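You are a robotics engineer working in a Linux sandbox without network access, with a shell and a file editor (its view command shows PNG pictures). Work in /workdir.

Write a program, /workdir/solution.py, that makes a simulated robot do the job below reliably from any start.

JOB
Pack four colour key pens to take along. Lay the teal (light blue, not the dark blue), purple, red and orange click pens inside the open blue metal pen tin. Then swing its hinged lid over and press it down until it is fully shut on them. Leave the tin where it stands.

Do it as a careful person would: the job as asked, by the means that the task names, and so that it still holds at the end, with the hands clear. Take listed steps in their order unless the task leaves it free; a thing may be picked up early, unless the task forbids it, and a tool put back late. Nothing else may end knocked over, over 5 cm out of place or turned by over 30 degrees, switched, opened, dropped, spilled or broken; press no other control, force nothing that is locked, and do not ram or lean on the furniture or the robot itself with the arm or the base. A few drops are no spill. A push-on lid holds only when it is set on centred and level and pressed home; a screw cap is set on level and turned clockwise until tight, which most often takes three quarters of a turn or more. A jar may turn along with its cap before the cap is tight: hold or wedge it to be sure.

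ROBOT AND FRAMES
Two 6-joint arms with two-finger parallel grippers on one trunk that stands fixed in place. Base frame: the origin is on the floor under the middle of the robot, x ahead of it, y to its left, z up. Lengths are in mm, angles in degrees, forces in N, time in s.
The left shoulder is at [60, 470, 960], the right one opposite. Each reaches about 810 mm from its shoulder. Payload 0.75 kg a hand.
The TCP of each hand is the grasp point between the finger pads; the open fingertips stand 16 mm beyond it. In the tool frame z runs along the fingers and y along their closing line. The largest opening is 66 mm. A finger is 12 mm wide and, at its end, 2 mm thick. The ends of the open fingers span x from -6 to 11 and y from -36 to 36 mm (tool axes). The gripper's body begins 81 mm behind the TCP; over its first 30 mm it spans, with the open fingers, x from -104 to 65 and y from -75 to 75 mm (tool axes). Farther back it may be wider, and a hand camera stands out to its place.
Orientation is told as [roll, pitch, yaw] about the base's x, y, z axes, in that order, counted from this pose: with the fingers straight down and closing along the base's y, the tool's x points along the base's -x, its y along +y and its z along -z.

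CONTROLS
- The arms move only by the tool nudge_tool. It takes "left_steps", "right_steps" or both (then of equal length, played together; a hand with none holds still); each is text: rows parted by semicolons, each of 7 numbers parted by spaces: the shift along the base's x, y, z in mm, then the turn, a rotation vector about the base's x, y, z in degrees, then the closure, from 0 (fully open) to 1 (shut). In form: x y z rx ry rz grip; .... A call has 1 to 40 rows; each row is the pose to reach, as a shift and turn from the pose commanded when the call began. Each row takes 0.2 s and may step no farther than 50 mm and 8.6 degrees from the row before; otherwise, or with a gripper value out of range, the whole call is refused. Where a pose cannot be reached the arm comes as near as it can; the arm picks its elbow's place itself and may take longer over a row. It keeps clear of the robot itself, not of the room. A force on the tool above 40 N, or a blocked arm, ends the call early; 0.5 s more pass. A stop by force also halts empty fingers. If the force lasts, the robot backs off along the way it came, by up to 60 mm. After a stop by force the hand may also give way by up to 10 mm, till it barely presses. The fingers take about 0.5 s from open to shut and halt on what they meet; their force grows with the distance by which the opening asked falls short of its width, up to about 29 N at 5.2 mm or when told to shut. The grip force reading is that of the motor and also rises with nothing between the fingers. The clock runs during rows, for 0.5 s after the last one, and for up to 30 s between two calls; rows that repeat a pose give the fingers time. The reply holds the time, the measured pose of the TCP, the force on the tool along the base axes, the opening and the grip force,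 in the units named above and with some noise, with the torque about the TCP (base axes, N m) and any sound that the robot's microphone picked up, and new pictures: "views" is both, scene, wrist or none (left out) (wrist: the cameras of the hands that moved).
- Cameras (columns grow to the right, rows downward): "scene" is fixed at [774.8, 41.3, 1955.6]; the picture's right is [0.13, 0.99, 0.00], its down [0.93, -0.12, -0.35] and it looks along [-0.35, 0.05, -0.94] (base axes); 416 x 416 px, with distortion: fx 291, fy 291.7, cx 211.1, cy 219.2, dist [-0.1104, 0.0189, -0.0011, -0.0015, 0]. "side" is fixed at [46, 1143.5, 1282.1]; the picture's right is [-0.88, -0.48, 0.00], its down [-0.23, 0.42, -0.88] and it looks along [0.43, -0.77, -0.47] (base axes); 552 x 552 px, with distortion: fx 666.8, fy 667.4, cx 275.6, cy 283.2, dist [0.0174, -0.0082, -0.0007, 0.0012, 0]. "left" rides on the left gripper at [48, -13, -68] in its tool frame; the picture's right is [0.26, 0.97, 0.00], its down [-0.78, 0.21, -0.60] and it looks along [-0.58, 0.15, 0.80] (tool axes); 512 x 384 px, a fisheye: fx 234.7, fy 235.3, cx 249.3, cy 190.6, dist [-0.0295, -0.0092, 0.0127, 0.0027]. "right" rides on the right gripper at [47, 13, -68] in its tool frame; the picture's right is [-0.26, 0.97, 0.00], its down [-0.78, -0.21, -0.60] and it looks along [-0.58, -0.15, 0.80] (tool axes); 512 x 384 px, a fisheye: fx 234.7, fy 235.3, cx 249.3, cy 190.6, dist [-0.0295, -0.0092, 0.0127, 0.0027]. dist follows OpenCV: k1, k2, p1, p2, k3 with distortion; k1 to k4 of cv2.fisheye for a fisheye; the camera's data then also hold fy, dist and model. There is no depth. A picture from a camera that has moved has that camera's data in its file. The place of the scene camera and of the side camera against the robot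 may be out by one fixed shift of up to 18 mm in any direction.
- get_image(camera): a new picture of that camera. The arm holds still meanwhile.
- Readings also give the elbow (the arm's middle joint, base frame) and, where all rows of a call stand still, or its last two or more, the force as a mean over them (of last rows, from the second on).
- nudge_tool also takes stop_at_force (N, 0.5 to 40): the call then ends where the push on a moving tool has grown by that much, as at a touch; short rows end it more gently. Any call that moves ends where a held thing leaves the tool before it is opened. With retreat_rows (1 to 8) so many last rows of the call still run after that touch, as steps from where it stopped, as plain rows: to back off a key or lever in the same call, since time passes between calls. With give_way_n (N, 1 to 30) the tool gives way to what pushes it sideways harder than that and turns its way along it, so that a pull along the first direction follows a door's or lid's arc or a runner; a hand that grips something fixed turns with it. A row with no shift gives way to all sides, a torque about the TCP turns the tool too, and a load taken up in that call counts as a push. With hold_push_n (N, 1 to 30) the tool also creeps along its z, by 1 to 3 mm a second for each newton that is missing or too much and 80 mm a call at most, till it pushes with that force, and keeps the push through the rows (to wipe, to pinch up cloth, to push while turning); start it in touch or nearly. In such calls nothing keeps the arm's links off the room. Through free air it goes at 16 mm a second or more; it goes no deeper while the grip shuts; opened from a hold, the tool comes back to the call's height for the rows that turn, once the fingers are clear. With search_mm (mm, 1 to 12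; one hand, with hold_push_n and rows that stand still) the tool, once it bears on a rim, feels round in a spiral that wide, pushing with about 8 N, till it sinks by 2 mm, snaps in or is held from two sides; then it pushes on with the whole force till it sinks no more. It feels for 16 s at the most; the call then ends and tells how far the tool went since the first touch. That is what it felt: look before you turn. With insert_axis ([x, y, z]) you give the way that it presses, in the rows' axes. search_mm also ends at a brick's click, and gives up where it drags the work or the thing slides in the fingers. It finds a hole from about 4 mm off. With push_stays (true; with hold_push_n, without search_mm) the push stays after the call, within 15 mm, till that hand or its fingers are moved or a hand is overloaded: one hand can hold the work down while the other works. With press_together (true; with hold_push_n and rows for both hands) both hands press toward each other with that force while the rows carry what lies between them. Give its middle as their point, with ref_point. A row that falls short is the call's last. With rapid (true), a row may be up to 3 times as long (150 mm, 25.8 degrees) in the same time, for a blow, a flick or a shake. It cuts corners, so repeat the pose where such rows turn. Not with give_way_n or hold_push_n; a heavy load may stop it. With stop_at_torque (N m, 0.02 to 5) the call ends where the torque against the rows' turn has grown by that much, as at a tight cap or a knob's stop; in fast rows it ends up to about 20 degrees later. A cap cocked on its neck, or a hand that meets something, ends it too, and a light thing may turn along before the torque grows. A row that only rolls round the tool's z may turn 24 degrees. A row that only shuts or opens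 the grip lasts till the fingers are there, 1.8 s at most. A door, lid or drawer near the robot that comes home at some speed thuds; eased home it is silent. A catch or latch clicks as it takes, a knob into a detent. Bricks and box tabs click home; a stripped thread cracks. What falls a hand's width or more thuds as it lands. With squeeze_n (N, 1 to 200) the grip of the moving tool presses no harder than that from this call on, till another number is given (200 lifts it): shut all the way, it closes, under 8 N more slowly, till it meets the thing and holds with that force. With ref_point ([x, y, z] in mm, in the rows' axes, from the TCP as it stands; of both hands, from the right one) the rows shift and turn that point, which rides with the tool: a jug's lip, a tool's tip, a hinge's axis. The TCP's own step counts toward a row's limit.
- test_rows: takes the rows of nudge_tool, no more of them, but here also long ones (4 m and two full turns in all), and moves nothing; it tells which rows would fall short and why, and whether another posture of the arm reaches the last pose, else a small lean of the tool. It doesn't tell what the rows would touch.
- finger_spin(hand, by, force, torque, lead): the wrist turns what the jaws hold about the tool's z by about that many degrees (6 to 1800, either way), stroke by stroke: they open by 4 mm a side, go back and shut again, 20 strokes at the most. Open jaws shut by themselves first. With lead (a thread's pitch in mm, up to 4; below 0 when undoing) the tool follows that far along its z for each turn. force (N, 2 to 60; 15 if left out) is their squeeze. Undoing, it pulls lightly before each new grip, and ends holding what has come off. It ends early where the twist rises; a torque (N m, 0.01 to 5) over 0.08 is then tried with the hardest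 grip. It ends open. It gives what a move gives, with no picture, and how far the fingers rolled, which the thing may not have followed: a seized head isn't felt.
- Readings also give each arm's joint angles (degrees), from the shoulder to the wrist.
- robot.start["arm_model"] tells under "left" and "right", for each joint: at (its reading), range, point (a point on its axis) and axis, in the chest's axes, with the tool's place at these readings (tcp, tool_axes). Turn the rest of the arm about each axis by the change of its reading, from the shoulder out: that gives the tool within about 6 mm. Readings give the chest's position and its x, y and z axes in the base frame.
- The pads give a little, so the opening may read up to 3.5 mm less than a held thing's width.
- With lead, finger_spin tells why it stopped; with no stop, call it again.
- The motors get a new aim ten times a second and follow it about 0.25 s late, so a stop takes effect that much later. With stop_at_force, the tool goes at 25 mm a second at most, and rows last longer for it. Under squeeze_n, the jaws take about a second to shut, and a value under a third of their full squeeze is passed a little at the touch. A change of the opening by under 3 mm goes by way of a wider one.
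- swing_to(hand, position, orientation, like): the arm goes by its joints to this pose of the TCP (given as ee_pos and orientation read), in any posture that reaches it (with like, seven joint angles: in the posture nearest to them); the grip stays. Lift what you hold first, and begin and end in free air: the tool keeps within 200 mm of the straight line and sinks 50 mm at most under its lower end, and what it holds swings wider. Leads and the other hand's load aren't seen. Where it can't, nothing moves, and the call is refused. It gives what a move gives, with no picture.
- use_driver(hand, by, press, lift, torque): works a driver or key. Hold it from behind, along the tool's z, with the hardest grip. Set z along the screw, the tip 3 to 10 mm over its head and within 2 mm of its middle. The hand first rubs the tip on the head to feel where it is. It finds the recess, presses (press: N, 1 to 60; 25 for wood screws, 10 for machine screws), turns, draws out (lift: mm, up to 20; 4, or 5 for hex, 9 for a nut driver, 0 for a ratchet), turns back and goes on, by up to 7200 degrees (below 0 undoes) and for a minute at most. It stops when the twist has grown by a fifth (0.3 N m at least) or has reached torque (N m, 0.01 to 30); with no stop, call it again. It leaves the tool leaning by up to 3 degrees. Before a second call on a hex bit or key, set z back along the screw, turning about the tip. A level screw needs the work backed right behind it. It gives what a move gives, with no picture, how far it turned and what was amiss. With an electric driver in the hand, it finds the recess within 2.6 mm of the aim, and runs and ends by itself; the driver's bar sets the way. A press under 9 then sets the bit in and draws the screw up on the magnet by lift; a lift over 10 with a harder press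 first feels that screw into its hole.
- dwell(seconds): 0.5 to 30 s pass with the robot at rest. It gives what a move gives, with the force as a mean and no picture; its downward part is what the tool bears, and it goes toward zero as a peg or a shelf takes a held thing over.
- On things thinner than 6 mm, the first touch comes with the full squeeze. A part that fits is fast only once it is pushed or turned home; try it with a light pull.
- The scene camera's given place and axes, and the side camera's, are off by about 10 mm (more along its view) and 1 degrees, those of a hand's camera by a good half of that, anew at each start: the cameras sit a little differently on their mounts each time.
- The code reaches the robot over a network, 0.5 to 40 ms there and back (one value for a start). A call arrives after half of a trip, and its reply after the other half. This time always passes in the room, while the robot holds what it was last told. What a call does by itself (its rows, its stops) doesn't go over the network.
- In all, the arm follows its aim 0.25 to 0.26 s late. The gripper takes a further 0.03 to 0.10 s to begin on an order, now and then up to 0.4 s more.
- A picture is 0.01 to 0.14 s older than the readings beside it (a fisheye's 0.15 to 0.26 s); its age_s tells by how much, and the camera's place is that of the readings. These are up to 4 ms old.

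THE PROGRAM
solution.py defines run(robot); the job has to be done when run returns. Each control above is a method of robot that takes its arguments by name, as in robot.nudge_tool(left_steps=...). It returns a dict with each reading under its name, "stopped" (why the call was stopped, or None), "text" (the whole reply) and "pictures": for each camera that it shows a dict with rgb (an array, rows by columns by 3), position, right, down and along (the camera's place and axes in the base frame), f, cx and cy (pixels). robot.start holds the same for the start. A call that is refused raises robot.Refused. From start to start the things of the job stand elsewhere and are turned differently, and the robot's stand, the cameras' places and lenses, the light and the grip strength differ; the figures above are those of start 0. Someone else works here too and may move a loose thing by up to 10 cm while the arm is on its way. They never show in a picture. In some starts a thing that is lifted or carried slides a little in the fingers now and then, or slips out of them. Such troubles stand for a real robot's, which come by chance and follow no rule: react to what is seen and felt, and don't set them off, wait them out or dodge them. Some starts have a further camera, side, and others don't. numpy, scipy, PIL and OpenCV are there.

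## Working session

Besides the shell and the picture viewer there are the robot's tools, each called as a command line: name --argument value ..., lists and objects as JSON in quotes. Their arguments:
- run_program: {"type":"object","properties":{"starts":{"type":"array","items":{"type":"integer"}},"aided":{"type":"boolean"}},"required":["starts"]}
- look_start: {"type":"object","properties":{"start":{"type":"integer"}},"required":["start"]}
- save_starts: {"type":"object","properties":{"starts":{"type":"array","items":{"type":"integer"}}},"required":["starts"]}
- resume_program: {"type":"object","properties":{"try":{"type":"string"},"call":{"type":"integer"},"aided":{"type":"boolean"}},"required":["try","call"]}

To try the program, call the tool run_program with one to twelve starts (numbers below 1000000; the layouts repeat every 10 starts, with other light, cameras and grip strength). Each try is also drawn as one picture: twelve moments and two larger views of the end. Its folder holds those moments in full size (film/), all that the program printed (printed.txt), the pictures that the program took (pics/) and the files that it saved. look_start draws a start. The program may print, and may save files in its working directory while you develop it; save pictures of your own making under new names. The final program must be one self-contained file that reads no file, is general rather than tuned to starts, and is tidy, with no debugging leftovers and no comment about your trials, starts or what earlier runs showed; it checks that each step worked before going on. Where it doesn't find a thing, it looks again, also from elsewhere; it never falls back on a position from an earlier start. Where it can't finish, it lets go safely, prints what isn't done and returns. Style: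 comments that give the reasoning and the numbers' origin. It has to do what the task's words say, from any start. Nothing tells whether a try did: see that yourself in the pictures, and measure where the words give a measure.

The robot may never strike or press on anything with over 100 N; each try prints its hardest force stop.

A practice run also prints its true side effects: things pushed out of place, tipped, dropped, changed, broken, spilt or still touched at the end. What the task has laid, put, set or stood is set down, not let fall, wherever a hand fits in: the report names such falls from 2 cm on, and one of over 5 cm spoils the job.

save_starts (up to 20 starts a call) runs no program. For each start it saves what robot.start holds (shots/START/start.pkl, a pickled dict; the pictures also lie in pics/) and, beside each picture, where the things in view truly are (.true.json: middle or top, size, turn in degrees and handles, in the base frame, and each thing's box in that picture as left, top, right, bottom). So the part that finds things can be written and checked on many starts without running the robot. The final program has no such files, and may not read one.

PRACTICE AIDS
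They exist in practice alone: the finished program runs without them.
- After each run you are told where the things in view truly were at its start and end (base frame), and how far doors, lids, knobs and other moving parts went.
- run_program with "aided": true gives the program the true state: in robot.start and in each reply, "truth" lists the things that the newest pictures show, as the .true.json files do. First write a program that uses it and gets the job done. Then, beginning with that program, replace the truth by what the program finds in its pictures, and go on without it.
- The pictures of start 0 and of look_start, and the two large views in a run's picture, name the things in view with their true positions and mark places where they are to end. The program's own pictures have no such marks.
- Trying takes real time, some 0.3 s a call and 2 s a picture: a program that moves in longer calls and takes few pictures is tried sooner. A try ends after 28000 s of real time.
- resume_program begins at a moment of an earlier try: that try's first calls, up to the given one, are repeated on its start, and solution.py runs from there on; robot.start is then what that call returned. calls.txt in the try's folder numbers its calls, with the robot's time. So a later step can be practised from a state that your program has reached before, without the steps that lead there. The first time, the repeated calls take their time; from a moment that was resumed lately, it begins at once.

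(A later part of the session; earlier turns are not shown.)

```bash
cd /workdir && ls && wc -l src/*.py && cat src/10_geometry.py src/20_calibration.py
```

```text
an2.py
ba0.py
bak
build.sh
cal004.pkl
coll3.py
collect.py
collect2.py
dev.py
devtail.py
exp1.py
exp2.py
exp3.py
gauge004.pkl
kin0.py
lagfit.py
lagfit2.py
lib0.py
mont.py
mv.py
pics
rel.py
runs
sc.py
shots
sm.py
solution.py
src
start0
summ.py
t1.py
t10.py
t11.py
t12.py
t13.py
t14.py
t15.py
t16.py
t17.py
t18.py
t19.py
t2.py
t3.py
t4.py
t5.py
t6.py
t7.py
t8.py
t9.py
tr.py
tr2.py
v
views3.pkl
  144 src/10_geometry.py
  225 src/20_calibration.py
  341 src/30_things.py
  162 src/40_arm.py
  141 src/50_plans.py
  295 src/60_job.py
 1308 total
import cv2
import numpy as np
from scipy import ndimage
from scipy.spatial.transform import Rotation

# ---------------------------------------------------------------- geometry

UP = np.array([0.0, 0.0, 1.0])
TOOL_DOWN = np.diag([-1.0, 1.0, -1.0])      # tool axes at orientation [0, 0, 0]
TIP = np.array([0.0, 0.0, 16.0])            # the fingertips, from the TCP in tool axes
FULL_OPENING = 66.0
DESK = 760.0                                # desk top; the calibration refers all heights to it


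def turn(rotvec):
    return Rotation.from_rotvec(rotvec, degrees=True).as_matrix()


def rotvec(matrix):
    return Rotation.from_matrix(matrix).as_rotvec(degrees=True)


def heading(yaw):
    """Level unit vector at this yaw."""
    return np.array([np.cos(np.radians(yaw)), np.sin(np.radians(yaw)), 0.0])


def yaw_of(vector):
    return float(np.degrees(np.arctan2(vector[1], vector[0])))


def wrap(angle, period=360.0):
    return (angle + period / 2) % period - period / 2


class Pose:
    """A place p and axes R (columns)."""

    def __init__(self, p, R):
        self.p, self.R = np.array(p, float), np.array(R, float)

    def __matmul__(self, other):
        return Pose(self.p + self.R @ other.p, self.R @ other.R)

    def inverse(self):
        return Pose(-self.R.T @ self.p, self.R.T)

    def shifted(self, by):
        return Pose(self.p + by, self.R)

    def outward(self, points):
        return np.asarray(points, float) @ self.R.T + self.p

    def inward(self, points):
        return (np.asarray(points, float) - self.p) @ self.R


class Lens:
    """Maps between directions in a camera's axes (right, down, along) and pixels."""

    def __init__(self, picture):
        self.f = np.array([picture["f"], picture.get("fy", picture["f"])], float)
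        self.c = np.array([picture["cx"], picture["cy"]], float)
        self.k = np.array(picture.get("dist", np.zeros(5)), float)
        self.fisheye = picture.get("model") == "fisheye"

    def _spread(self, angle):
        a2, k = angle * angle, self.k
        return 1 + a2 * (k[0] + a2 * (k[1] + a2 * (k[2] + a2 * k[3])))

    def pixels(self, points):
        x, y, z = points[..., 0], points[..., 1], points[..., 2]
        if self.fisheye:
            r = np.hypot(x, y) + 1e-9
            angle = np.arctan2(r, z)
            gain = angle * self._spread(angle) / r
            return np.stack([x * gain, y * gain], -1) * self.f + self.c
        # The polynomial folds back far outside the picture, so the radius is capped there.
        z = np.maximum(z, np.hypot(x, y) / 1.6 + 1e-9)
        x, y = x / z, y / z
        r2 = x * x + y * y
        k1, k2, p1, p2, k3 = self.k
        gain = 1 + r2 * (k1 + r2 * (k2 + r2 * k3))
        return np.stack([x * gain + 2 * p1 * x * y + p2 * (r2 + 2 * x * x),
                         y * gain + 2 * p2 * x * y + p1 * (r2 + 2 * y * y)], -1) * self.f + self.c

    def rays(self, pixels):
        d = (np.asarray(pixels, float) - self.c) / self.f
        if self.fisheye:
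            r = np.linalg.norm(d, axis=-1) + 1e-12
            angle = r
            for _ in range(10):
                angle = r / self._spread(angle)
            return np.concatenate([d * (np.sin(angle) / r)[..., None], np.cos(angle)[..., None]], -1)
        d = cv2.undistortPoints(d.reshape(-1, 1, 2), np.eye(3), self.k).reshape(d.shape)
        d = np.concatenate([d, np.ones(d.shape[:-1] + (1,))], -1)
        return d / np.linalg.norm(d, axis=-1, keepdims=True)


def camera_pose(picture):
    """The camera's pose as given, with its rounded axes made orthogonal again."""
    u, _, vt = np.linalg.svd(np.array([picture["right"], picture["down"], picture["along"]], float).T)
    return Pose(picture["position"], u @ vt)


class Chain:
    """The arm's six joints as robot.start describes them. Poses are those of the fingertips."""

    def __init__(self, start, hand):
        model = start["arm_model"][hand]
        self.used = [i for i, axis in enumerate(model["axis"]) if np.linalg.norm(axis) > 0.5]
        chest = Pose(start["chest position"], np.array(start["chest axes"]).T)
        self.at = np.array(model["at"])[self.used]
        self.limits = np.array(model["range"])[self.used]
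        axes = np.array(model["axis"])[self.used] @ chest.R.T
        self.axes = axes / np.linalg.norm(axes, axis=1, keepdims=True)
        self.points = chest.outward(np.array(model["point"])[self.used])
        tool = Rotation.from_matrix(np.array(model["tool_axes"]).T).as_matrix()
        self.tips = chest @ Pose(model["tcp"], tool) @ Pose(TIP, np.eye(3))
        self.shoulder = self.points[1]

    def forward(self, q):
        """The fingertips' pose, and each joint's axis and a point on it."""
        R, t = np.eye(3), np.zeros(3)
        axes, points = [], []
        for axis, point, step in zip(self.axes, self.points, turn(self.axes * (q - self.at)[:, None])):
            axes.append(R @ axis)
            points.append(R @ point + t)
            R = R @ step
            t = points[-1] - R @ point
        return Pose(t, R) @ self.tips, np.array(axes), np.array(points)

    def solve(self, pose, q):
        """Joint angles for a pose, by damped Newton steps from q; None if it is out of reach."""
        q = np.array(q, float)
        for _ in range(40):
            now, axes, points = self.forward(q)
            miss = np.r_[pose.p - now.p, 4 * rotvec(pose.R @ now.R.T)]
            if np.abs(miss).max() < 0.02:
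                return q
            J = np.r_[np.radians(np.cross(axes, now.p - points)).T, 4 * axes.T]
            step = np.linalg.solve(J.T @ J + 0.002 * np.eye(6), J.T @ miss)
            q += step / max(1.0, np.abs(step).max() / 25)
        return None


# ---------------------------------------------------------------- pictures

class View:
    """A picture with the pose that it was taken from. For a hand camera, q holds the joints."""

    def __init__(self, picture, q=None, opening=None):
        self.rgb = np.asarray(picture["rgb"], np.float32)
        self.lens = Lens(picture)
        self.pose = camera_pose(picture)
        self.q, self.opening = q, opening
        height, width = self.rgb.shape[:2]
        self.usable = np.ones((height, width), np.float32)
        if self.lens.fisheye:
            # The fisheye's picture is a disc of about 1.1 f in radius, with a dark border.
            v, u = np.mgrid[:height, :width]
            self.usable *= np.hypot(u - width / 2, v - height / 2) < 1.05 * self.lens.f[0]

    def pixels(self, points):
        return self.lens.pixels(self.pose.inward(points))

    def on_plane(self, pixels, z):
        rays = self.lens.rays(pixels) @ self.pose.R.T
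        return self.pose.p + rays * ((z - self.pose.p[2]) / np.minimum(rays[..., 2], -1e-3))[..., None]

    def sample(self, layer, points):
        """A per-pixel layer read out where a 2-D array of points appears; 0 outside the picture."""
        uv = self.pixels(points).astype(np.float32)
        return cv2.remap(layer, uv[..., 0], uv[..., 1], cv2.INTER_LINEAR)

    def covered(self, points):
        """A mask of the pixels within the outline of these points."""
        mask = np.zeros_like(self.usable)
        cv2.fillConvexPoly(mask, cv2.convexHull(np.round(self.pixels(points)).astype(np.int32)), 1.0)
        return mask

    def pixel_size(self, points):
        """How many mm of a level surface one pixel covers there, in its longer direction."""
        distance = np.linalg.norm(points - self.pose.p, axis=-1)
        drop = np.maximum(self.pose.p[2] - points[..., 2], 1.0)
        return distance * (distance / drop if self.lens.fisheye else 1.0) / self.lens.f[0]


def grid(origin, first, second, a, b):
    """The points origin + a[i] * first + b[j] * second."""
    return origin + np.multiply.outer(a, first)[:, None] + np.multiply.outer(b, second)[None]


def masked_blur(values, mask, sigma):
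    return cv2.GaussianBlur(values * mask, (0, 0), sigma) / (cv2.GaussianBlur(mask, (0, 0), sigma) + 1e-4)


def is_wood(rgb):
    """The desk is a strong orange-brown; the floor is a much paler brown and fails the blue test."""
    r, g, b = np.moveaxis(cv2.GaussianBlur(rgb, (0, 0), 1.0), -1, 0)
    return (r > 35) & (b < 0.52 * r) & (g < 0.85 * r) & (g > 0.27 * r)


# ---------------------------------------------------------------- calibration

FINGER_CORNER = np.array([8.0, 34.0, 0.0])  # open fingertip's corner on the camera's side, from the tips' middle


def finger_corners(views, mount):
    """Pixels of both open fingertips' corners, or None. The fingers are the part that is
    colourless in every picture, while the desk moves behind them."""
    colour = np.percentile([v.rgb.max(-1) - v.rgb.min(-1) for v in views], 70, axis=0).astype(np.float32)
    lens, found = views[0].lens, []
    for side in (1, -1):
        corner = FINGER_CORNER * [1, side, 1]
        expected, ahead = lens.pixels(mount.inward([corner, corner + [1.0, -0.6 * side, 0.6]]))
        ahead = (ahead - expected) / np.linalg.norm(ahead - expected)
        # The mount is off by about 6 mm, or 15 px at the fingertips: search three times as far.
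        steps = np.arange(-45, 45, 0.25)
        uv = grid(expected, ahead, np.array([-ahead[1], ahead[0]]), steps, steps).astype(np.float32)
        patch = cv2.remap(colour, uv[..., 0], uv[..., 1], cv2.INTER_CUBIC)
        dark, bright = np.percentile(patch, [2, 80])
        labels, count = ndimage.label(patch < dark + 0.45 * (bright - dark))
        if count == 0 or bright < dark + 20:
            return None
        rows, columns = np.nonzero(labels == 1 + np.argmax(np.bincount(labels.ravel())[1:]))
        if rows.max() >= len(steps) - 2:
            return None
        front = rows >= rows.max() - 1
        found.append(uv[rows[front], columns[front]].mean(0))
    return np.array(found)


def grain_map(view, points):
    """The desk's fine grain as seen from above, and where it is to be trusted."""
    wood = cv2.erode((is_wood(view.rgb) * view.usable).astype(np.float32), np.ones((5, 5)))
    mask = ((view.sample(wood, points) > 0.99) & (view.pixel_size(points) < 3.2)).astype(np.float32)
    shade = view.sample(np.log(0.5 * view.rgb[..., 0] + view.rgb[..., 1] + 10), points)
    return (masked_blur(shade, mask, 1.0) - masked_blur(shade, mask, 5.0)) * mask, mask


def match_grain(first, second, reach, half=15):
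    """Cells (i, j) of the first grain map and where the same patch of grain lies in the second."""
    box = (2 * half + 1, 2 * half + 1)
    filled_1, filled_2 = cv2.boxFilter(first[1], -1, box), cv2.boxFilter(second[1], -1, box)
    margin = half + reach
    candidates = (filled_1 > 0.9) & (filled_2 > 0.6)
    pairs = []
    for i, j in margin + 14 * np.argwhere(candidates[margin:-margin:14, margin:-margin:14]):
        score = cv2.matchTemplate(second[0][i - margin:i + margin + 1, j - margin:j + margin + 1],
                                  first[0][i - half:i + half + 1, j - half:j + half + 1], cv2.TM_CCORR_NORMED)
        score *= filled_2[i - reach:i + reach + 1, j - reach:j + reach + 1] > 0.8
        a, b = np.unravel_index(np.argmax(score), score.shape)
        w = score[max(a - 1, 0):a + 2, max(b - 1, 0):b + 2].astype(float)
        if w.shape != (3, 3) or w[1, 1] < 0.55 or w.min() <= 0:
            continue
        # A paraboloid through the peak gives the fraction of a cell.
        mixed = (w[2, 2] + w[0, 0] - w[0, 2] - w[2, 0]) / 4
        bend = np.array([[w[2, 1] + w[0, 1] - 2 * w[1, 1], mixed], [mixed, w[1, 2] + w[1, 0] - 2 * w[1, 1]]])
        if np.linalg.det(bend) > 1e-6:
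            part = -np.linalg.solve(bend, [(w[2, 1] - w[0, 1]) / 2, (w[1, 2] - w[1, 0]) / 2])
            if np.abs(part).max() < 1:
                pairs.append([i, j, i + a - reach + part[0], j + b - reach + part[1]])
    if len(pairs) < 8:
        return np.zeros((0, 4))
    # Two views of one plane differ by a homography; false matches and raised things do not fit it.
    pairs = np.array(pairs)
    _, fits = cv2.findHomography(pairs[:, :2], pairs[:, 2:], cv2.RANSAC, 1.5)
    return pairs[fits.ravel() > 0] if fits is not None and fits.sum() >= 8 else np.zeros((0, 4))


class Calibration:
    """Where the fingertips and the hand camera truly are, given the motors' readings.

    The readings are off by some degrees, mostly through a fixed offset of each joint. These
    offsets, the sag under gravity, the height above the desk and the camera's mount are fitted
    so that the desk's grain lies in one place in all pictures and the fingertips appear where
    they are seen. The first joint's offset only turns the whole picture of the world, so it is left out.
    """

    # Expected size of each unknown: 5 joint offsets (deg), 3 sags (deg per m of lever), height (mm),
    # the mount's shift (mm) and turn (deg), and the fingertips' shift on the hand (mm).
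    SPREAD = np.array([2, 2, 4, 4, 4, 1, 1, 1, 20, 6, 6, 6, 1, 1, 1, 0.7, 0.7, 0.3])

    def __init__(self, chain, given_mount):
        self.chain, self.given_mount = chain, given_mount
        self.x = np.zeros(len(self.SPREAD))

    def mount(self, x=None):
        x = self.x if x is None else x
        return Pose(self.given_mount.p + x[9:12], turn(x[12:15]) @ self.given_mount.R)

    def tips(self, q, x=None):
        x = self.x if x is None else x
        read, axes, points = self.chain.forward(q)
        offset = np.r_[0, x[:5]]
        # Shoulder, elbow and wrist sag in step with the hand's lever about their axes.
        levers = np.sum(np.cross(read.p - 100 * read.R[:, 2] - points, -UP) * axes, axis=1) / 1000
        offset[[1, 2, 4]] += x[5:8] * levers[[1, 2, 4]]
        true = self.chain.forward(q + offset)[0]
        return true.shifted(x[8] * UP + true.R @ x[15:18])

    def camera(self, q, x=None):
        return self.tips(q, x) @ self.mount(x)

    def joints_for(self, pose, q):
        """The motor angles that put the true fingertips at this pose, or None."""
        for _ in range(3):
            q = self.chain.solve(pose @ self.tips(q).inverse() @ self.chain.forward(q)[0], q)
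            if q is None:
                break
        return q

    def fit(self, views, corners):
        """Fit to pictures of the desk; returns how many grain matches agree with the result."""
        cell, agreeing = 1.5, 0
        for view in views:
            view.pose = self.camera(view.q)
        middle = np.mean([v.pose.p for v in views], axis=0)
        steps = cell * np.arange(-330, 330)
        points = grid(np.r_[middle[:2], DESK], np.eye(3)[0], np.eye(3)[1], steps, steps)
        # 6 degrees of error shift the desk by up to 60 mm between two pictures; later rounds search less far.
        for reach in (40, 10, 4):
            maps = [grain_map(view, points) for view in views]
            matches = []
            for i in range(1, len(views)):
                shared = [np.sum(maps[i][1] * maps[j][1]) for j in range(i)]
                for j in np.argsort(shared)[::-1][:3 if reach > 10 else 5]:
                    pairs = match_grain(maps[i], maps[j], reach)
                    if len(pairs):
                        places = [points[0, 0] + cell * np.c_[cells, np.zeros(len(cells))]
                                  for cells in (pairs[:, :2], pairs[:, 2:])]
                        matches.append((i, j, views[i].pose.inward(places[0]), views[j].pose.inward(places[1])))
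            if not matches:
                return 0
            agreeing = self._adjust(views, matches, corners)
            for view in views:
                view.pose = self.camera(view.q)
        return agreeing

    def _adjust(self, views, matches, corners):
        """Gauss-Newton with weights that shut out matches which stay far off."""
        lens = views[0].lens

        def misses(x):
            cameras = [self.camera(view.q, x) for view in views]
            grain = []
            for i, j, *rays in matches:
                hits, distances = [], []
                for camera, ray in zip((cameras[i], cameras[j]), rays):
                    ray = ray @ camera.R.T
                    ray *= ((DESK - camera.p[2]) / ray[:, 2])[:, None]
                    hits.append((camera.p + ray)[:, :2])
                    distances.append(np.linalg.norm(ray, axis=1))
                grain.append((hits[0] - hits[1]) * (lens.f[0] / np.hypot(*distances))[:, None])   # in pixels
            fingers = np.zeros(4)
            if corners is not None:
                seen = lens.pixels(self.mount(x).inward([FINGER_CORNER, FINGER_CORNER * [1, -1, 1]]))
                fingers = 5 * (seen - corners).ravel()
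            return np.r_[np.concatenate(grain).ravel(), fingers, x / self.SPREAD]

        count = 2 * sum(len(m[2]) for m in matches)
        for tolerance in (20, 10, 5, 2.5, 1.2, 0.8, 0.8):
            miss = misses(self.x)
            J = np.stack([misses(self.x + 0.001 * e) - miss for e in np.eye(len(self.x))], 1) / 0.001
            weight = np.ones(len(miss))
            weight[:count] = 1 / (1 + (miss[:count] / tolerance) ** 2)
            self.x = self.x - np.linalg.solve(J.T @ (J * weight[:, None]), J.T @ (weight * miss))
        return int(np.sum(np.hypot(*misses(self.x)[:count].reshape(-1, 2).T) < 1.0))
```

```bash
cd /workdir && cat src/30_things.py
```

```text
# ---------------------------------------------------------------- the hand's shape

# Measured from pictures of the hand. Each row: height above the fingertips, the finger's x range,
# and its inner and outer face counted from half the opening. The fingers are wedges.
FINGER = np.array([[0, -3, 8, 0, 1.5], [45, -21, 19, 4, 24], [62, -27, 29, 6, 28], [94, -27, 29, 6, 28]], float)
# Boxes (x, y, height ranges): the rail that the fingers run on, the housing ahead, the hand camera, the wrist.
BODY = [((-24, 24), (-77, 77), (94, 124)), ((-110, -40), (-24, 24), (112, 160)),
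        ((24, 68), (-28, 28), (82, 116)), ((-36, 36), (-36, 36), (116, 220))]


def box_points(ranges, spacing=11.0):
    """Points on the surface of a box."""
    axes = [np.linspace(low, high, int(np.ceil((high - low) / spacing)) + 1) for low, high in ranges]
    points = np.stack(np.meshgrid(*axes, indexing="ij"), -1).reshape(-1, 3)
    return points[np.isin(np.arange(len(points)), np.nonzero((points[:, :, None] == ranges).any((1, 2))))]


BODY_POINTS = np.concatenate([box_points(np.array(box, float)) for box in BODY]) * [1, 1, -1]


def finger_points(opening, side):
    """Points on one finger, in the axes of the fingertips' pose."""
    heights = np.r_[0:45:2.5, 45:95:7]
    x0, x1, inner, outer = (np.interp(heights, FINGER[:, 0], FINGER[:, k]) for k in range(1, 5))
    return np.concatenate([np.c_[x0 + part * (x1 - x0), side * (opening / 2 + face), -heights]
                           for part in np.linspace(0, 1, 5) for face in (inner, outer)])


def hand_points(opening):
    """Points on the hand, and between its fingertips, which sweep that space as they shut."""
    between = [[x, y, 0] for x in FINGER[0, 1:3] for y in np.arange(-opening / 2, opening / 2, 2.0)]
    return np.concatenate([finger_points(opening, 1), finger_points(opening, -1), between, BODY_POINTS])


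def finger_mask(view, mount):
    return np.maximum(*(view.covered(view.pose.outward(mount.inward(finger_points(view.opening, side))))
                        for side in (1, -1)))


def hide_fingers(view, mount):
    view.usable = cv2.erode(view.usable * (1 - finger_mask(view, mount)), np.ones((3, 3)))


def white_balance(views, mount):
    """Gains that undo the camera's colour cast. Over the desk the grey fingers read 1.135 : 1 : 0.935
    without one, and being dark they show a cast about a quarter stronger than other things do."""
    grey = 0.5 + np.concatenate([view.rgb[cv2.erode(finger_mask(view, mount) * view.usable, np.ones((15, 15))) > 0]
                                 for view in views])
    return np.float32(([1.135, 1, 0.935] / np.median(grey / grey[:, 1:2], axis=0)) ** 0.8)


def climb(score, x, steps):
    """Raise a score by trying each number up and down, in ever finer steps."""
    x = np.array(x, float)
    best = score(x)
    for step in steps:
        for _ in range(40):
            before = best
            for move in np.r_[np.diag(step), -np.diag(step)]:
                value = score(x + move) if move.any() else best
                if value > best:
                    best, x = value, x + move
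            if best == before:
                break
    return x, best


# ---------------------------------------------------------------- the tin

# The tin's axes: origin on the desk under its middle, x along it, y toward the hinge.
# Its sizes are fitted to its outline in pictures; the walls are about 2 mm thick.
TIN_HALF = np.array([95.0, 37.5, 24.5])     # half length, half width, height
TIN_CORNER = 8.0
INSIDE_HALF = np.array([92.5, 35.0])
FLOOR = 4.0
HINGE = np.array([0.0, 39.0, 25.0])
LID_LOW, LID_HIGH = np.array([-96.0, -77.0, -8.0]), np.array([96.0, -4.0, 1.0])   # the shut lid, from the hinge
LID_OPEN = 115.0


class Tin:
    def __init__(self, x, y, yaw, lid=LID_OPEN, agreement=0.0):
        self.numbers = np.array([x, y, yaw, lid], float)
        self.yaw, self.lid, self.agreement = yaw, lid, agreement
        self.frame = Pose([x, y, DESK], turn(yaw * UP))
        self.lid_frame = self.frame @ Pose(HINGE, turn([-lid, 0, 0]))

    def solids(self):
        """Corner points of the body and of the lid."""
        corners = np.array([(TIN_HALF[:2] - TIN_CORNER) * np.sign(heading(a)[:2]) + TIN_CORNER * heading(a)[:2]
                            for a in np.arange(7.5, 360, 25.0)])
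        body = np.concatenate([np.c_[corners, np.full(len(corners), z)] for z in (0, TIN_HALF[2])])
        lid = np.stack(np.meshgrid(*zip(LID_LOW, LID_HIGH)), -1).reshape(-1, 3)
        return self.frame.outward(body), self.lid_frame.outward(lid)

    def lid_distance(self, points):
        points = self.lid_frame.inward(points)
        return float(np.linalg.norm(points - np.clip(points, LID_LOW, LID_HIGH), axis=-1).min())

    def wall_distance(self, points):
        """How far the points stay from the walls, on whichever side of them they lie."""
        points = self.frame.inward(points)
        inside = (INSIDE_HALF - abs(points[:, :2])).min(1)
        outside = np.linalg.norm(np.maximum(abs(points[:, :2]) - TIN_HALF[:2], 0), axis=1)
        return float(np.hypot(np.maximum(inside, outside), np.maximum(points[:, 2] - TIN_HALF[2], 0)).min())

    def distance(self, points):
        return min(self.lid_distance(points), self.wall_distance(points))

    def mouth(self):
        return self.frame.outward(box_points(np.array([[-1, 1], [-1, 1], [1, 1]]) * np.r_[INSIDE_HALF, TIN_HALF[2]][:, None]))

    def with_lid(self, lid):
        return Tin(*self.numbers[:3], lid, self.agreement)

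    def holds(self, point):
        return bool(np.all(abs(self.frame.inward(point)[:2]) < TIN_HALF[:2]))


def tin_evidence(view):
    """+1 where a pixel is blue, -1 where it is brown, 0 where it is grey or hidden. Halfway between
    the tin's blue and the desk's brown, blue is a little under red, so the zero lies there."""
    r, _, b = np.moveaxis(view.rgb, -1, 0)
    blue = np.clip(1.2 + (b - r) / (b + r + 10) / 0.12, -1, 1)
    return (blue * np.clip((view.rgb.max(-1) - view.rgb.min(-1) - 8) / 10, 0, 1) * view.usable).astype(np.float32)


def blue_patches(view, ratio=1.3):
    """The middles of the blue patches on the desk that are large enough for the tin, largest first.
    Without a colour cast the tin has 1.65 times as much blue as red; with one, grey can reach 1.3."""
    r, g, b = np.moveaxis(cv2.GaussianBlur(view.rgb, (0, 0), 1.0), -1, 0)
    blue = (b > ratio * r) & (b > r + 45 * (ratio - 1)) & (g > r + 0.3 * (b - r)) & (view.usable > 0)
    labels, count = ndimage.label(ndimage.binary_closing(blue, iterations=2))
    wood, patches = (is_wood(view.rgb) * view.usable).astype(np.float32), []
    for label in 1 + np.nonzero(np.bincount(labels.ravel(), minlength=count + 1)[1:] > 60)[0]:
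        rows, columns = np.nonzero(labels == label)
        points = view.on_plane(np.c_[columns, rows], DESK + 35)
        middle, hull = points.mean(0), cv2.convexHull(points[:, :2].astype(np.float32))
        around = view.sample(wood, middle + np.array([[130 * heading(a) for a in range(0, 360, 5)]]))
        if 3000 < cv2.contourArea(hull) < 90000 and min(cv2.minAreaRect(hull)[1]) > 35 and around.mean() > 0.15:
            patches.append((cv2.contourArea(hull), middle))
    return [middle for _, middle in sorted(patches, key=lambda patch: -patch[0])]


class Outline:
    """Scores a guess of the tin by the blue that its outline holds in some views."""

    def __init__(self, views, around, cell):
        steps = np.arange(-260, 260, cell)
        self.points = grid(np.r_[around[:2], DESK + TIN_HALF[2]], np.eye(3)[0], np.eye(3)[1], steps, steps)
        self.cell, self.eyes = cell, [view.pose.p for view in views]
        # Cells count by the pixels that they are made of, up to one pixel per mm.
        self.maps = [view.sample(tin_evidence(view), self.points)
                     * np.minimum(1, view.pixel_size(self.points) ** -2.0).astype(np.float32) for view in views]

    def masks(self, tin):
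        solids = tin.solids()
        for eye in self.eyes:
            mask = np.zeros(self.points.shape[:2], np.uint8)
            for solid in solids:
                drop = np.maximum(eye[2] - solid[:, 2], 10.0)
                cast = eye + (solid - eye) * ((eye[2] - self.points[0, 0, 2]) / drop)[:, None]
                cells = (cast - self.points[0, 0])[:, 1::-1] / self.cell
                cv2.fillConvexPoly(mask, cv2.convexHull(np.round(16 * cells).astype(np.int32)), 1, cv2.LINE_8, 4)
            yield mask

    def score(self, numbers):
        return sum(cv2.mean(m, mask)[0] * cv2.countNonZero(mask) for m, mask in zip(self.maps, self.masks(Tin(*numbers))))

    def agreement(self, numbers):
        """The share of blue within the outline, against brown within it and blue just outside it."""
        good = bad = 0.0
        size = 2 * int(12 / self.cell) + 1
        for m, mask in zip(self.maps, self.masks(Tin(*numbers))):
            inside, around = m[mask > 0], m[cv2.dilate(mask, np.ones((size, size))) > mask]
            good += inside[inside > 0].sum()
            bad += around[around > 0].sum() - inside[inside < 0].sum()
        return good / (good + bad + 300 / self.cell ** 2)


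def refine_tin(views, tin, free_lid=False):
    """The tin near a guess that is right to some millimetres."""
    outline = Outline(views, tin.frame.p, 0.7)
    # Red and orange pens in the tin would count as desk, so brown within its rim is let pass.
    mouth = np.all(abs(tin.frame.inward(outline.points)[..., :2]) < INSIDE_HALF - 2, axis=-1)
    for evidence in outline.maps:
        evidence[mouth & (evidence < 0)] = 0
    step = np.array([1, 1, 0.7, 1.5 * free_lid])
    numbers, _ = climb(outline.score, tin.numbers, [2 * step, 0.6 * step, 0.25 * step])
    return Tin(*numbers, outline.agreement(numbers))


def find_tin(views, around, lids=(LID_OPEN,)):
    """The tin within some centimetres of a place, at any turn."""
    outline = Outline(views, around, 4.0)
    step = np.array([1, 1, 0.6, 0])
    guesses = [climb(outline.score, [around[0], around[1], yaw, lid], [16 * step, 6 * step, 2 * step])
               for yaw in range(0, 360, 30) for lid in lids]
    return refine_tin(views, Tin(*max(guesses, key=lambda guess: guess[1])[0]), free_lid=len(lids) > 1)


def desk_within(view, tin):
    """How many mm^2 of bare desk a picture shows more than 5 mm within the tin's outline."""
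    outline = Outline([view], tin.frame.p, 2.0)
    inside = cv2.erode(next(outline.masks(tin)), np.ones((6, 6)))
    return 4 * float(np.sum(inside * view.sample(np.float32(is_wood(view.rgb) * view.usable), outline.points)))


# ---------------------------------------------------------------- the pens

COLOURS = ("teal", "purple", "red", "orange")
PEN_RADIUS = 5.0
# Along a pen, from its middle toward its point (measured in pictures): the coloured barrel, the
# part of it under the silver clip, the dark grey grip, and both ends.
BARREL, CLIP, GRIP, PEN_HALF = (-63, 32), (-63, -19), (32, 62), 72.5


class Pen:
    """A pen's middle and the way to its point; how well a picture fits it, and that picture's mm per pixel."""

    def __init__(self, middle, yaw, pitch=0.0, quality=1.0, pixel=1.0):
        self.middle, self.yaw, self.pitch = np.array(middle, float), yaw, pitch
        self.axes = turn(yaw * UP) @ turn([0, -pitch, 0])
        self.along, self.quality, self.pixel = self.axes[:, 0], quality, pixel

    def points(self):
        return self.middle + np.outer(np.linspace(-PEN_HALF, PEN_HALF, 19), self.along)


def pen_layers(view, colour, tin):
    """Per pixel: the barrel's colour, the grip's grey, the clip's silver, and whether it is in view."""
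    hue, saturation, value = np.moveaxis(cv2.cvtColor(view.rgb / 255, cv2.COLOR_RGB2HSV), -1, 0)
    # Measured hues: teal 201-206, the tin 208-212 and paler, the dark blue pen 230-237,
    # purple 250-256, red 355-358, the desk 18-26, orange 18-28.
    if colour == "teal":
        # Green less red, as a share of blue: about 0.45 on the pen, under 0.3 on the tin's shaded walls.
        barrel = (hue > 185) & (saturation * (240 - hue) / 60 > 0.31)
    elif colour == "purple":
        barrel = (abs(hue - 264) < 20) & (saturation > 0.42)
    elif colour == "red":
        barrel = (abs(wrap(hue - 353)) < 14) & (saturation > 0.45)
    else:
        # Orange has the desk's hue, but is about 1.8 times as bright as the wood around it, in shade too.
        wood = (is_wood(view.rgb) * view.usable).astype(np.float32)
        usual = around = np.median(value[wood > 0]) if wood.any() else 0.4
        for limit in (1.6, 1.25, 1.25):
            plain = wood * (value < limit * around)
            around = (cv2.GaussianBlur(value * plain, (0, 0), 12) + 0.03 * usual) / (cv2.GaussianBlur(plain, (0, 0), 12) + 0.03)
        no_desk = cv2.erode(view.covered(tin.mouth()), np.ones((7, 7))) > 0
        barrel = (abs(hue - 23) < 11) & np.where(no_desk, saturation > 0.5, (saturation > 0.62) & (value > 1.45 * around))
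    # The dark blue pen's blurred edges look purple against the desk, and teal against a green pen.
    dark_blue = (abs(hue - 232) < 11) & (saturation > 0.5)
    barrel &= (value > 0.15) & (cv2.GaussianBlur(np.float32(barrel) - 1.5 * dark_blue, (0, 0), 2.0) > 0)
    grey = (saturation < 0.4) & (value < 0.5)
    silver = (saturation < 0.45) & (value > 0.35)
    return np.dstack([barrel, grey, silver, np.ones_like(grey)]).astype(np.float32) * view.usable[..., None]


def slide_pen(view, layers, origin, along, across, shifts):
    """Fit the pen's pattern along a line: the best shift of its middle from the origin, and the
    share of the pattern that is seen there (what is hidden counts neither for nor against)."""
    steps = np.arange(-190.0, 191.0)
    strip = view.sample(layers, grid(origin, along, across, steps, np.arange(-14.0, 15.0)))
    barrel, grey, silver, seen = np.moveaxis(strip[:, 11:18].mean(1), -1, 0)
    barrel = np.minimum(1, 2 * np.maximum(barrel, strip[:, 9:20, 0].mean(1)))
    # Colour on both sides means a broad thing such as the tin, not a pen.
    broad = np.minimum(strip[:, :5, 0].mean(1), strip[:, -5:, 0].mean(1))
    zones = [((CLIP[1], BARREL[1]), 2 * np.minimum(1, barrel + 0.4 * silver) - seen - 3 * broad),
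             (CLIP, 2 * np.minimum(1, barrel + 0.8 * silver) - seen - 3 * broad),
             (GRIP, 2 * np.minimum(1, 1.3 * grey) - seen - barrel),
             ((BARREL[0] - 22, BARREL[0] - 2), -2 * barrel), ((GRIP[1], GRIP[1] + 20), -2 * barrel)]
    total = np.zeros(len(shifts))
    for (low, high), evidence in zones:
        summed = np.r_[0, np.cumsum(evidence)]
        total += summed[shifts + high + 190] - summed[shifts + low + 190]
    best = np.nonzero(total > total.max() - 0.5)[0]
    return float(np.mean(shifts[best])), float(total.max() / (GRIP[1] - BARREL[0]))


def find_pens(view, colour, tin, z):
    """All that looks like a pen of this colour with its axis at height z, the best first."""
    layers = pen_layers(view, colour, tin)
    labels, count = ndimage.label(cv2.dilate(layers[..., 0], np.ones((3, 3))) > 0)
    rows, columns = np.nonzero(layers[..., 0])
    if len(rows) == 0:
        return []
    points, labels = view.on_plane(np.c_[columns, rows], z), labels[rows, columns]
    sizes = view.pixel_size(points)
    pens = []
    for label in np.nonzero(np.bincount(labels[sizes < 4.5], minlength=count + 1) >= 12)[0]:
        chosen = (labels == label) & (sizes < 4.5)
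        for _ in range(3):
            # Highlights and the clip break the barrel up: gather what lies on the same line.
            middle = np.average(points[chosen], axis=0, weights=sizes[chosen] ** 2)
            along = np.linalg.svd((points[chosen] - middle) * sizes[chosen, None], full_matrices=False)[2][0]
            across = np.cross(UP, along)
            chosen = (abs((points - middle) @ across) < 7) & (abs((points - middle) @ along) < 75)
            if chosen.sum() < 12:
                break
        else:
            fits = [(*slide_pen(view, layers, middle, sign * along, across, np.arange(-60, 61)), sign) for sign in (1, -1)]
            shift, quality, sign = max(fits, key=lambda fit: fit[1])
            if quality > 0.4:
                pen = Pen(middle + shift * sign * along, yaw_of(sign * along), 0.0, quality, float(np.median(sizes[chosen])))
                pens.append(centre_pen(view, layers, pen))
    return sorted(pens, key=lambda pen: -pen.quality)


def centre_pen(view, layers, pen):
    """Lay the axis through the bare barrel and the grip; the clip stands proud and would skew it."""
    across, offsets = np.cross(UP, pen.along), np.arange(-9.0, 9.1, 0.5)
    sides = []
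    for layer, (low, high) in ((0, (CLIP[1] + 2, BARREL[1] - 2)), (1, (GRIP[0] + 2, GRIP[1] - 4))):
        strip = view.sample(layers, grid(pen.middle, pen.along, across, np.arange(low, high, 1.0), offsets))
        profile = strip[..., layer].mean(0)
        # A grip that is partly hidden or lies against more grey has no clear middle.
        if strip[..., 3].mean() < 0.95 or not 4 < 0.5 * profile.sum() < 13:
            break
        sides.append(((low + high) / 2, profile @ offsets / profile.sum()))
    if not sides:
        return pen
    slope = (sides[1][1] - sides[0][1]) / (sides[1][0] - sides[0][0]) if len(sides) == 2 else 0.0
    # The barrel's own line is as good a guess of the turn as this short baseline, so they share it.
    return Pen(pen.middle + sides[0][1] * across, pen.yaw + np.degrees(slope) / 2, 0.0, pen.quality, pen.pixel)


def triangulate(sightings):
    """A pen's height and pitch from two sightings (the camera's place, the pen as if it lay level).
    Each fixes a plane through the pen's axis, and a ray in that plane through its middle."""
    planes = []
    for eye, pen in sightings:
        ray = (pen.middle - eye) / np.linalg.norm(pen.middle - eye)
        normal = np.cross(pen.along, ray) / np.linalg.norm(np.cross(pen.along, ray))
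        # The pen's ends are less sharp than its sides, so the planes across it count a fifth.
        planes += [(normal, eye), (0.2 * np.cross(normal, ray), eye)]
    middle = np.linalg.lstsq([n for n, _ in planes], [n @ eye for n, eye in planes], rcond=None)[0]
    along = np.cross(planes[0][0], planes[2][0])
    along *= np.sign(along @ sightings[0][1].along) / np.linalg.norm(along)
    return Pen(middle, yaw_of(along), float(np.degrees(np.arcsin(along[2]))))
```

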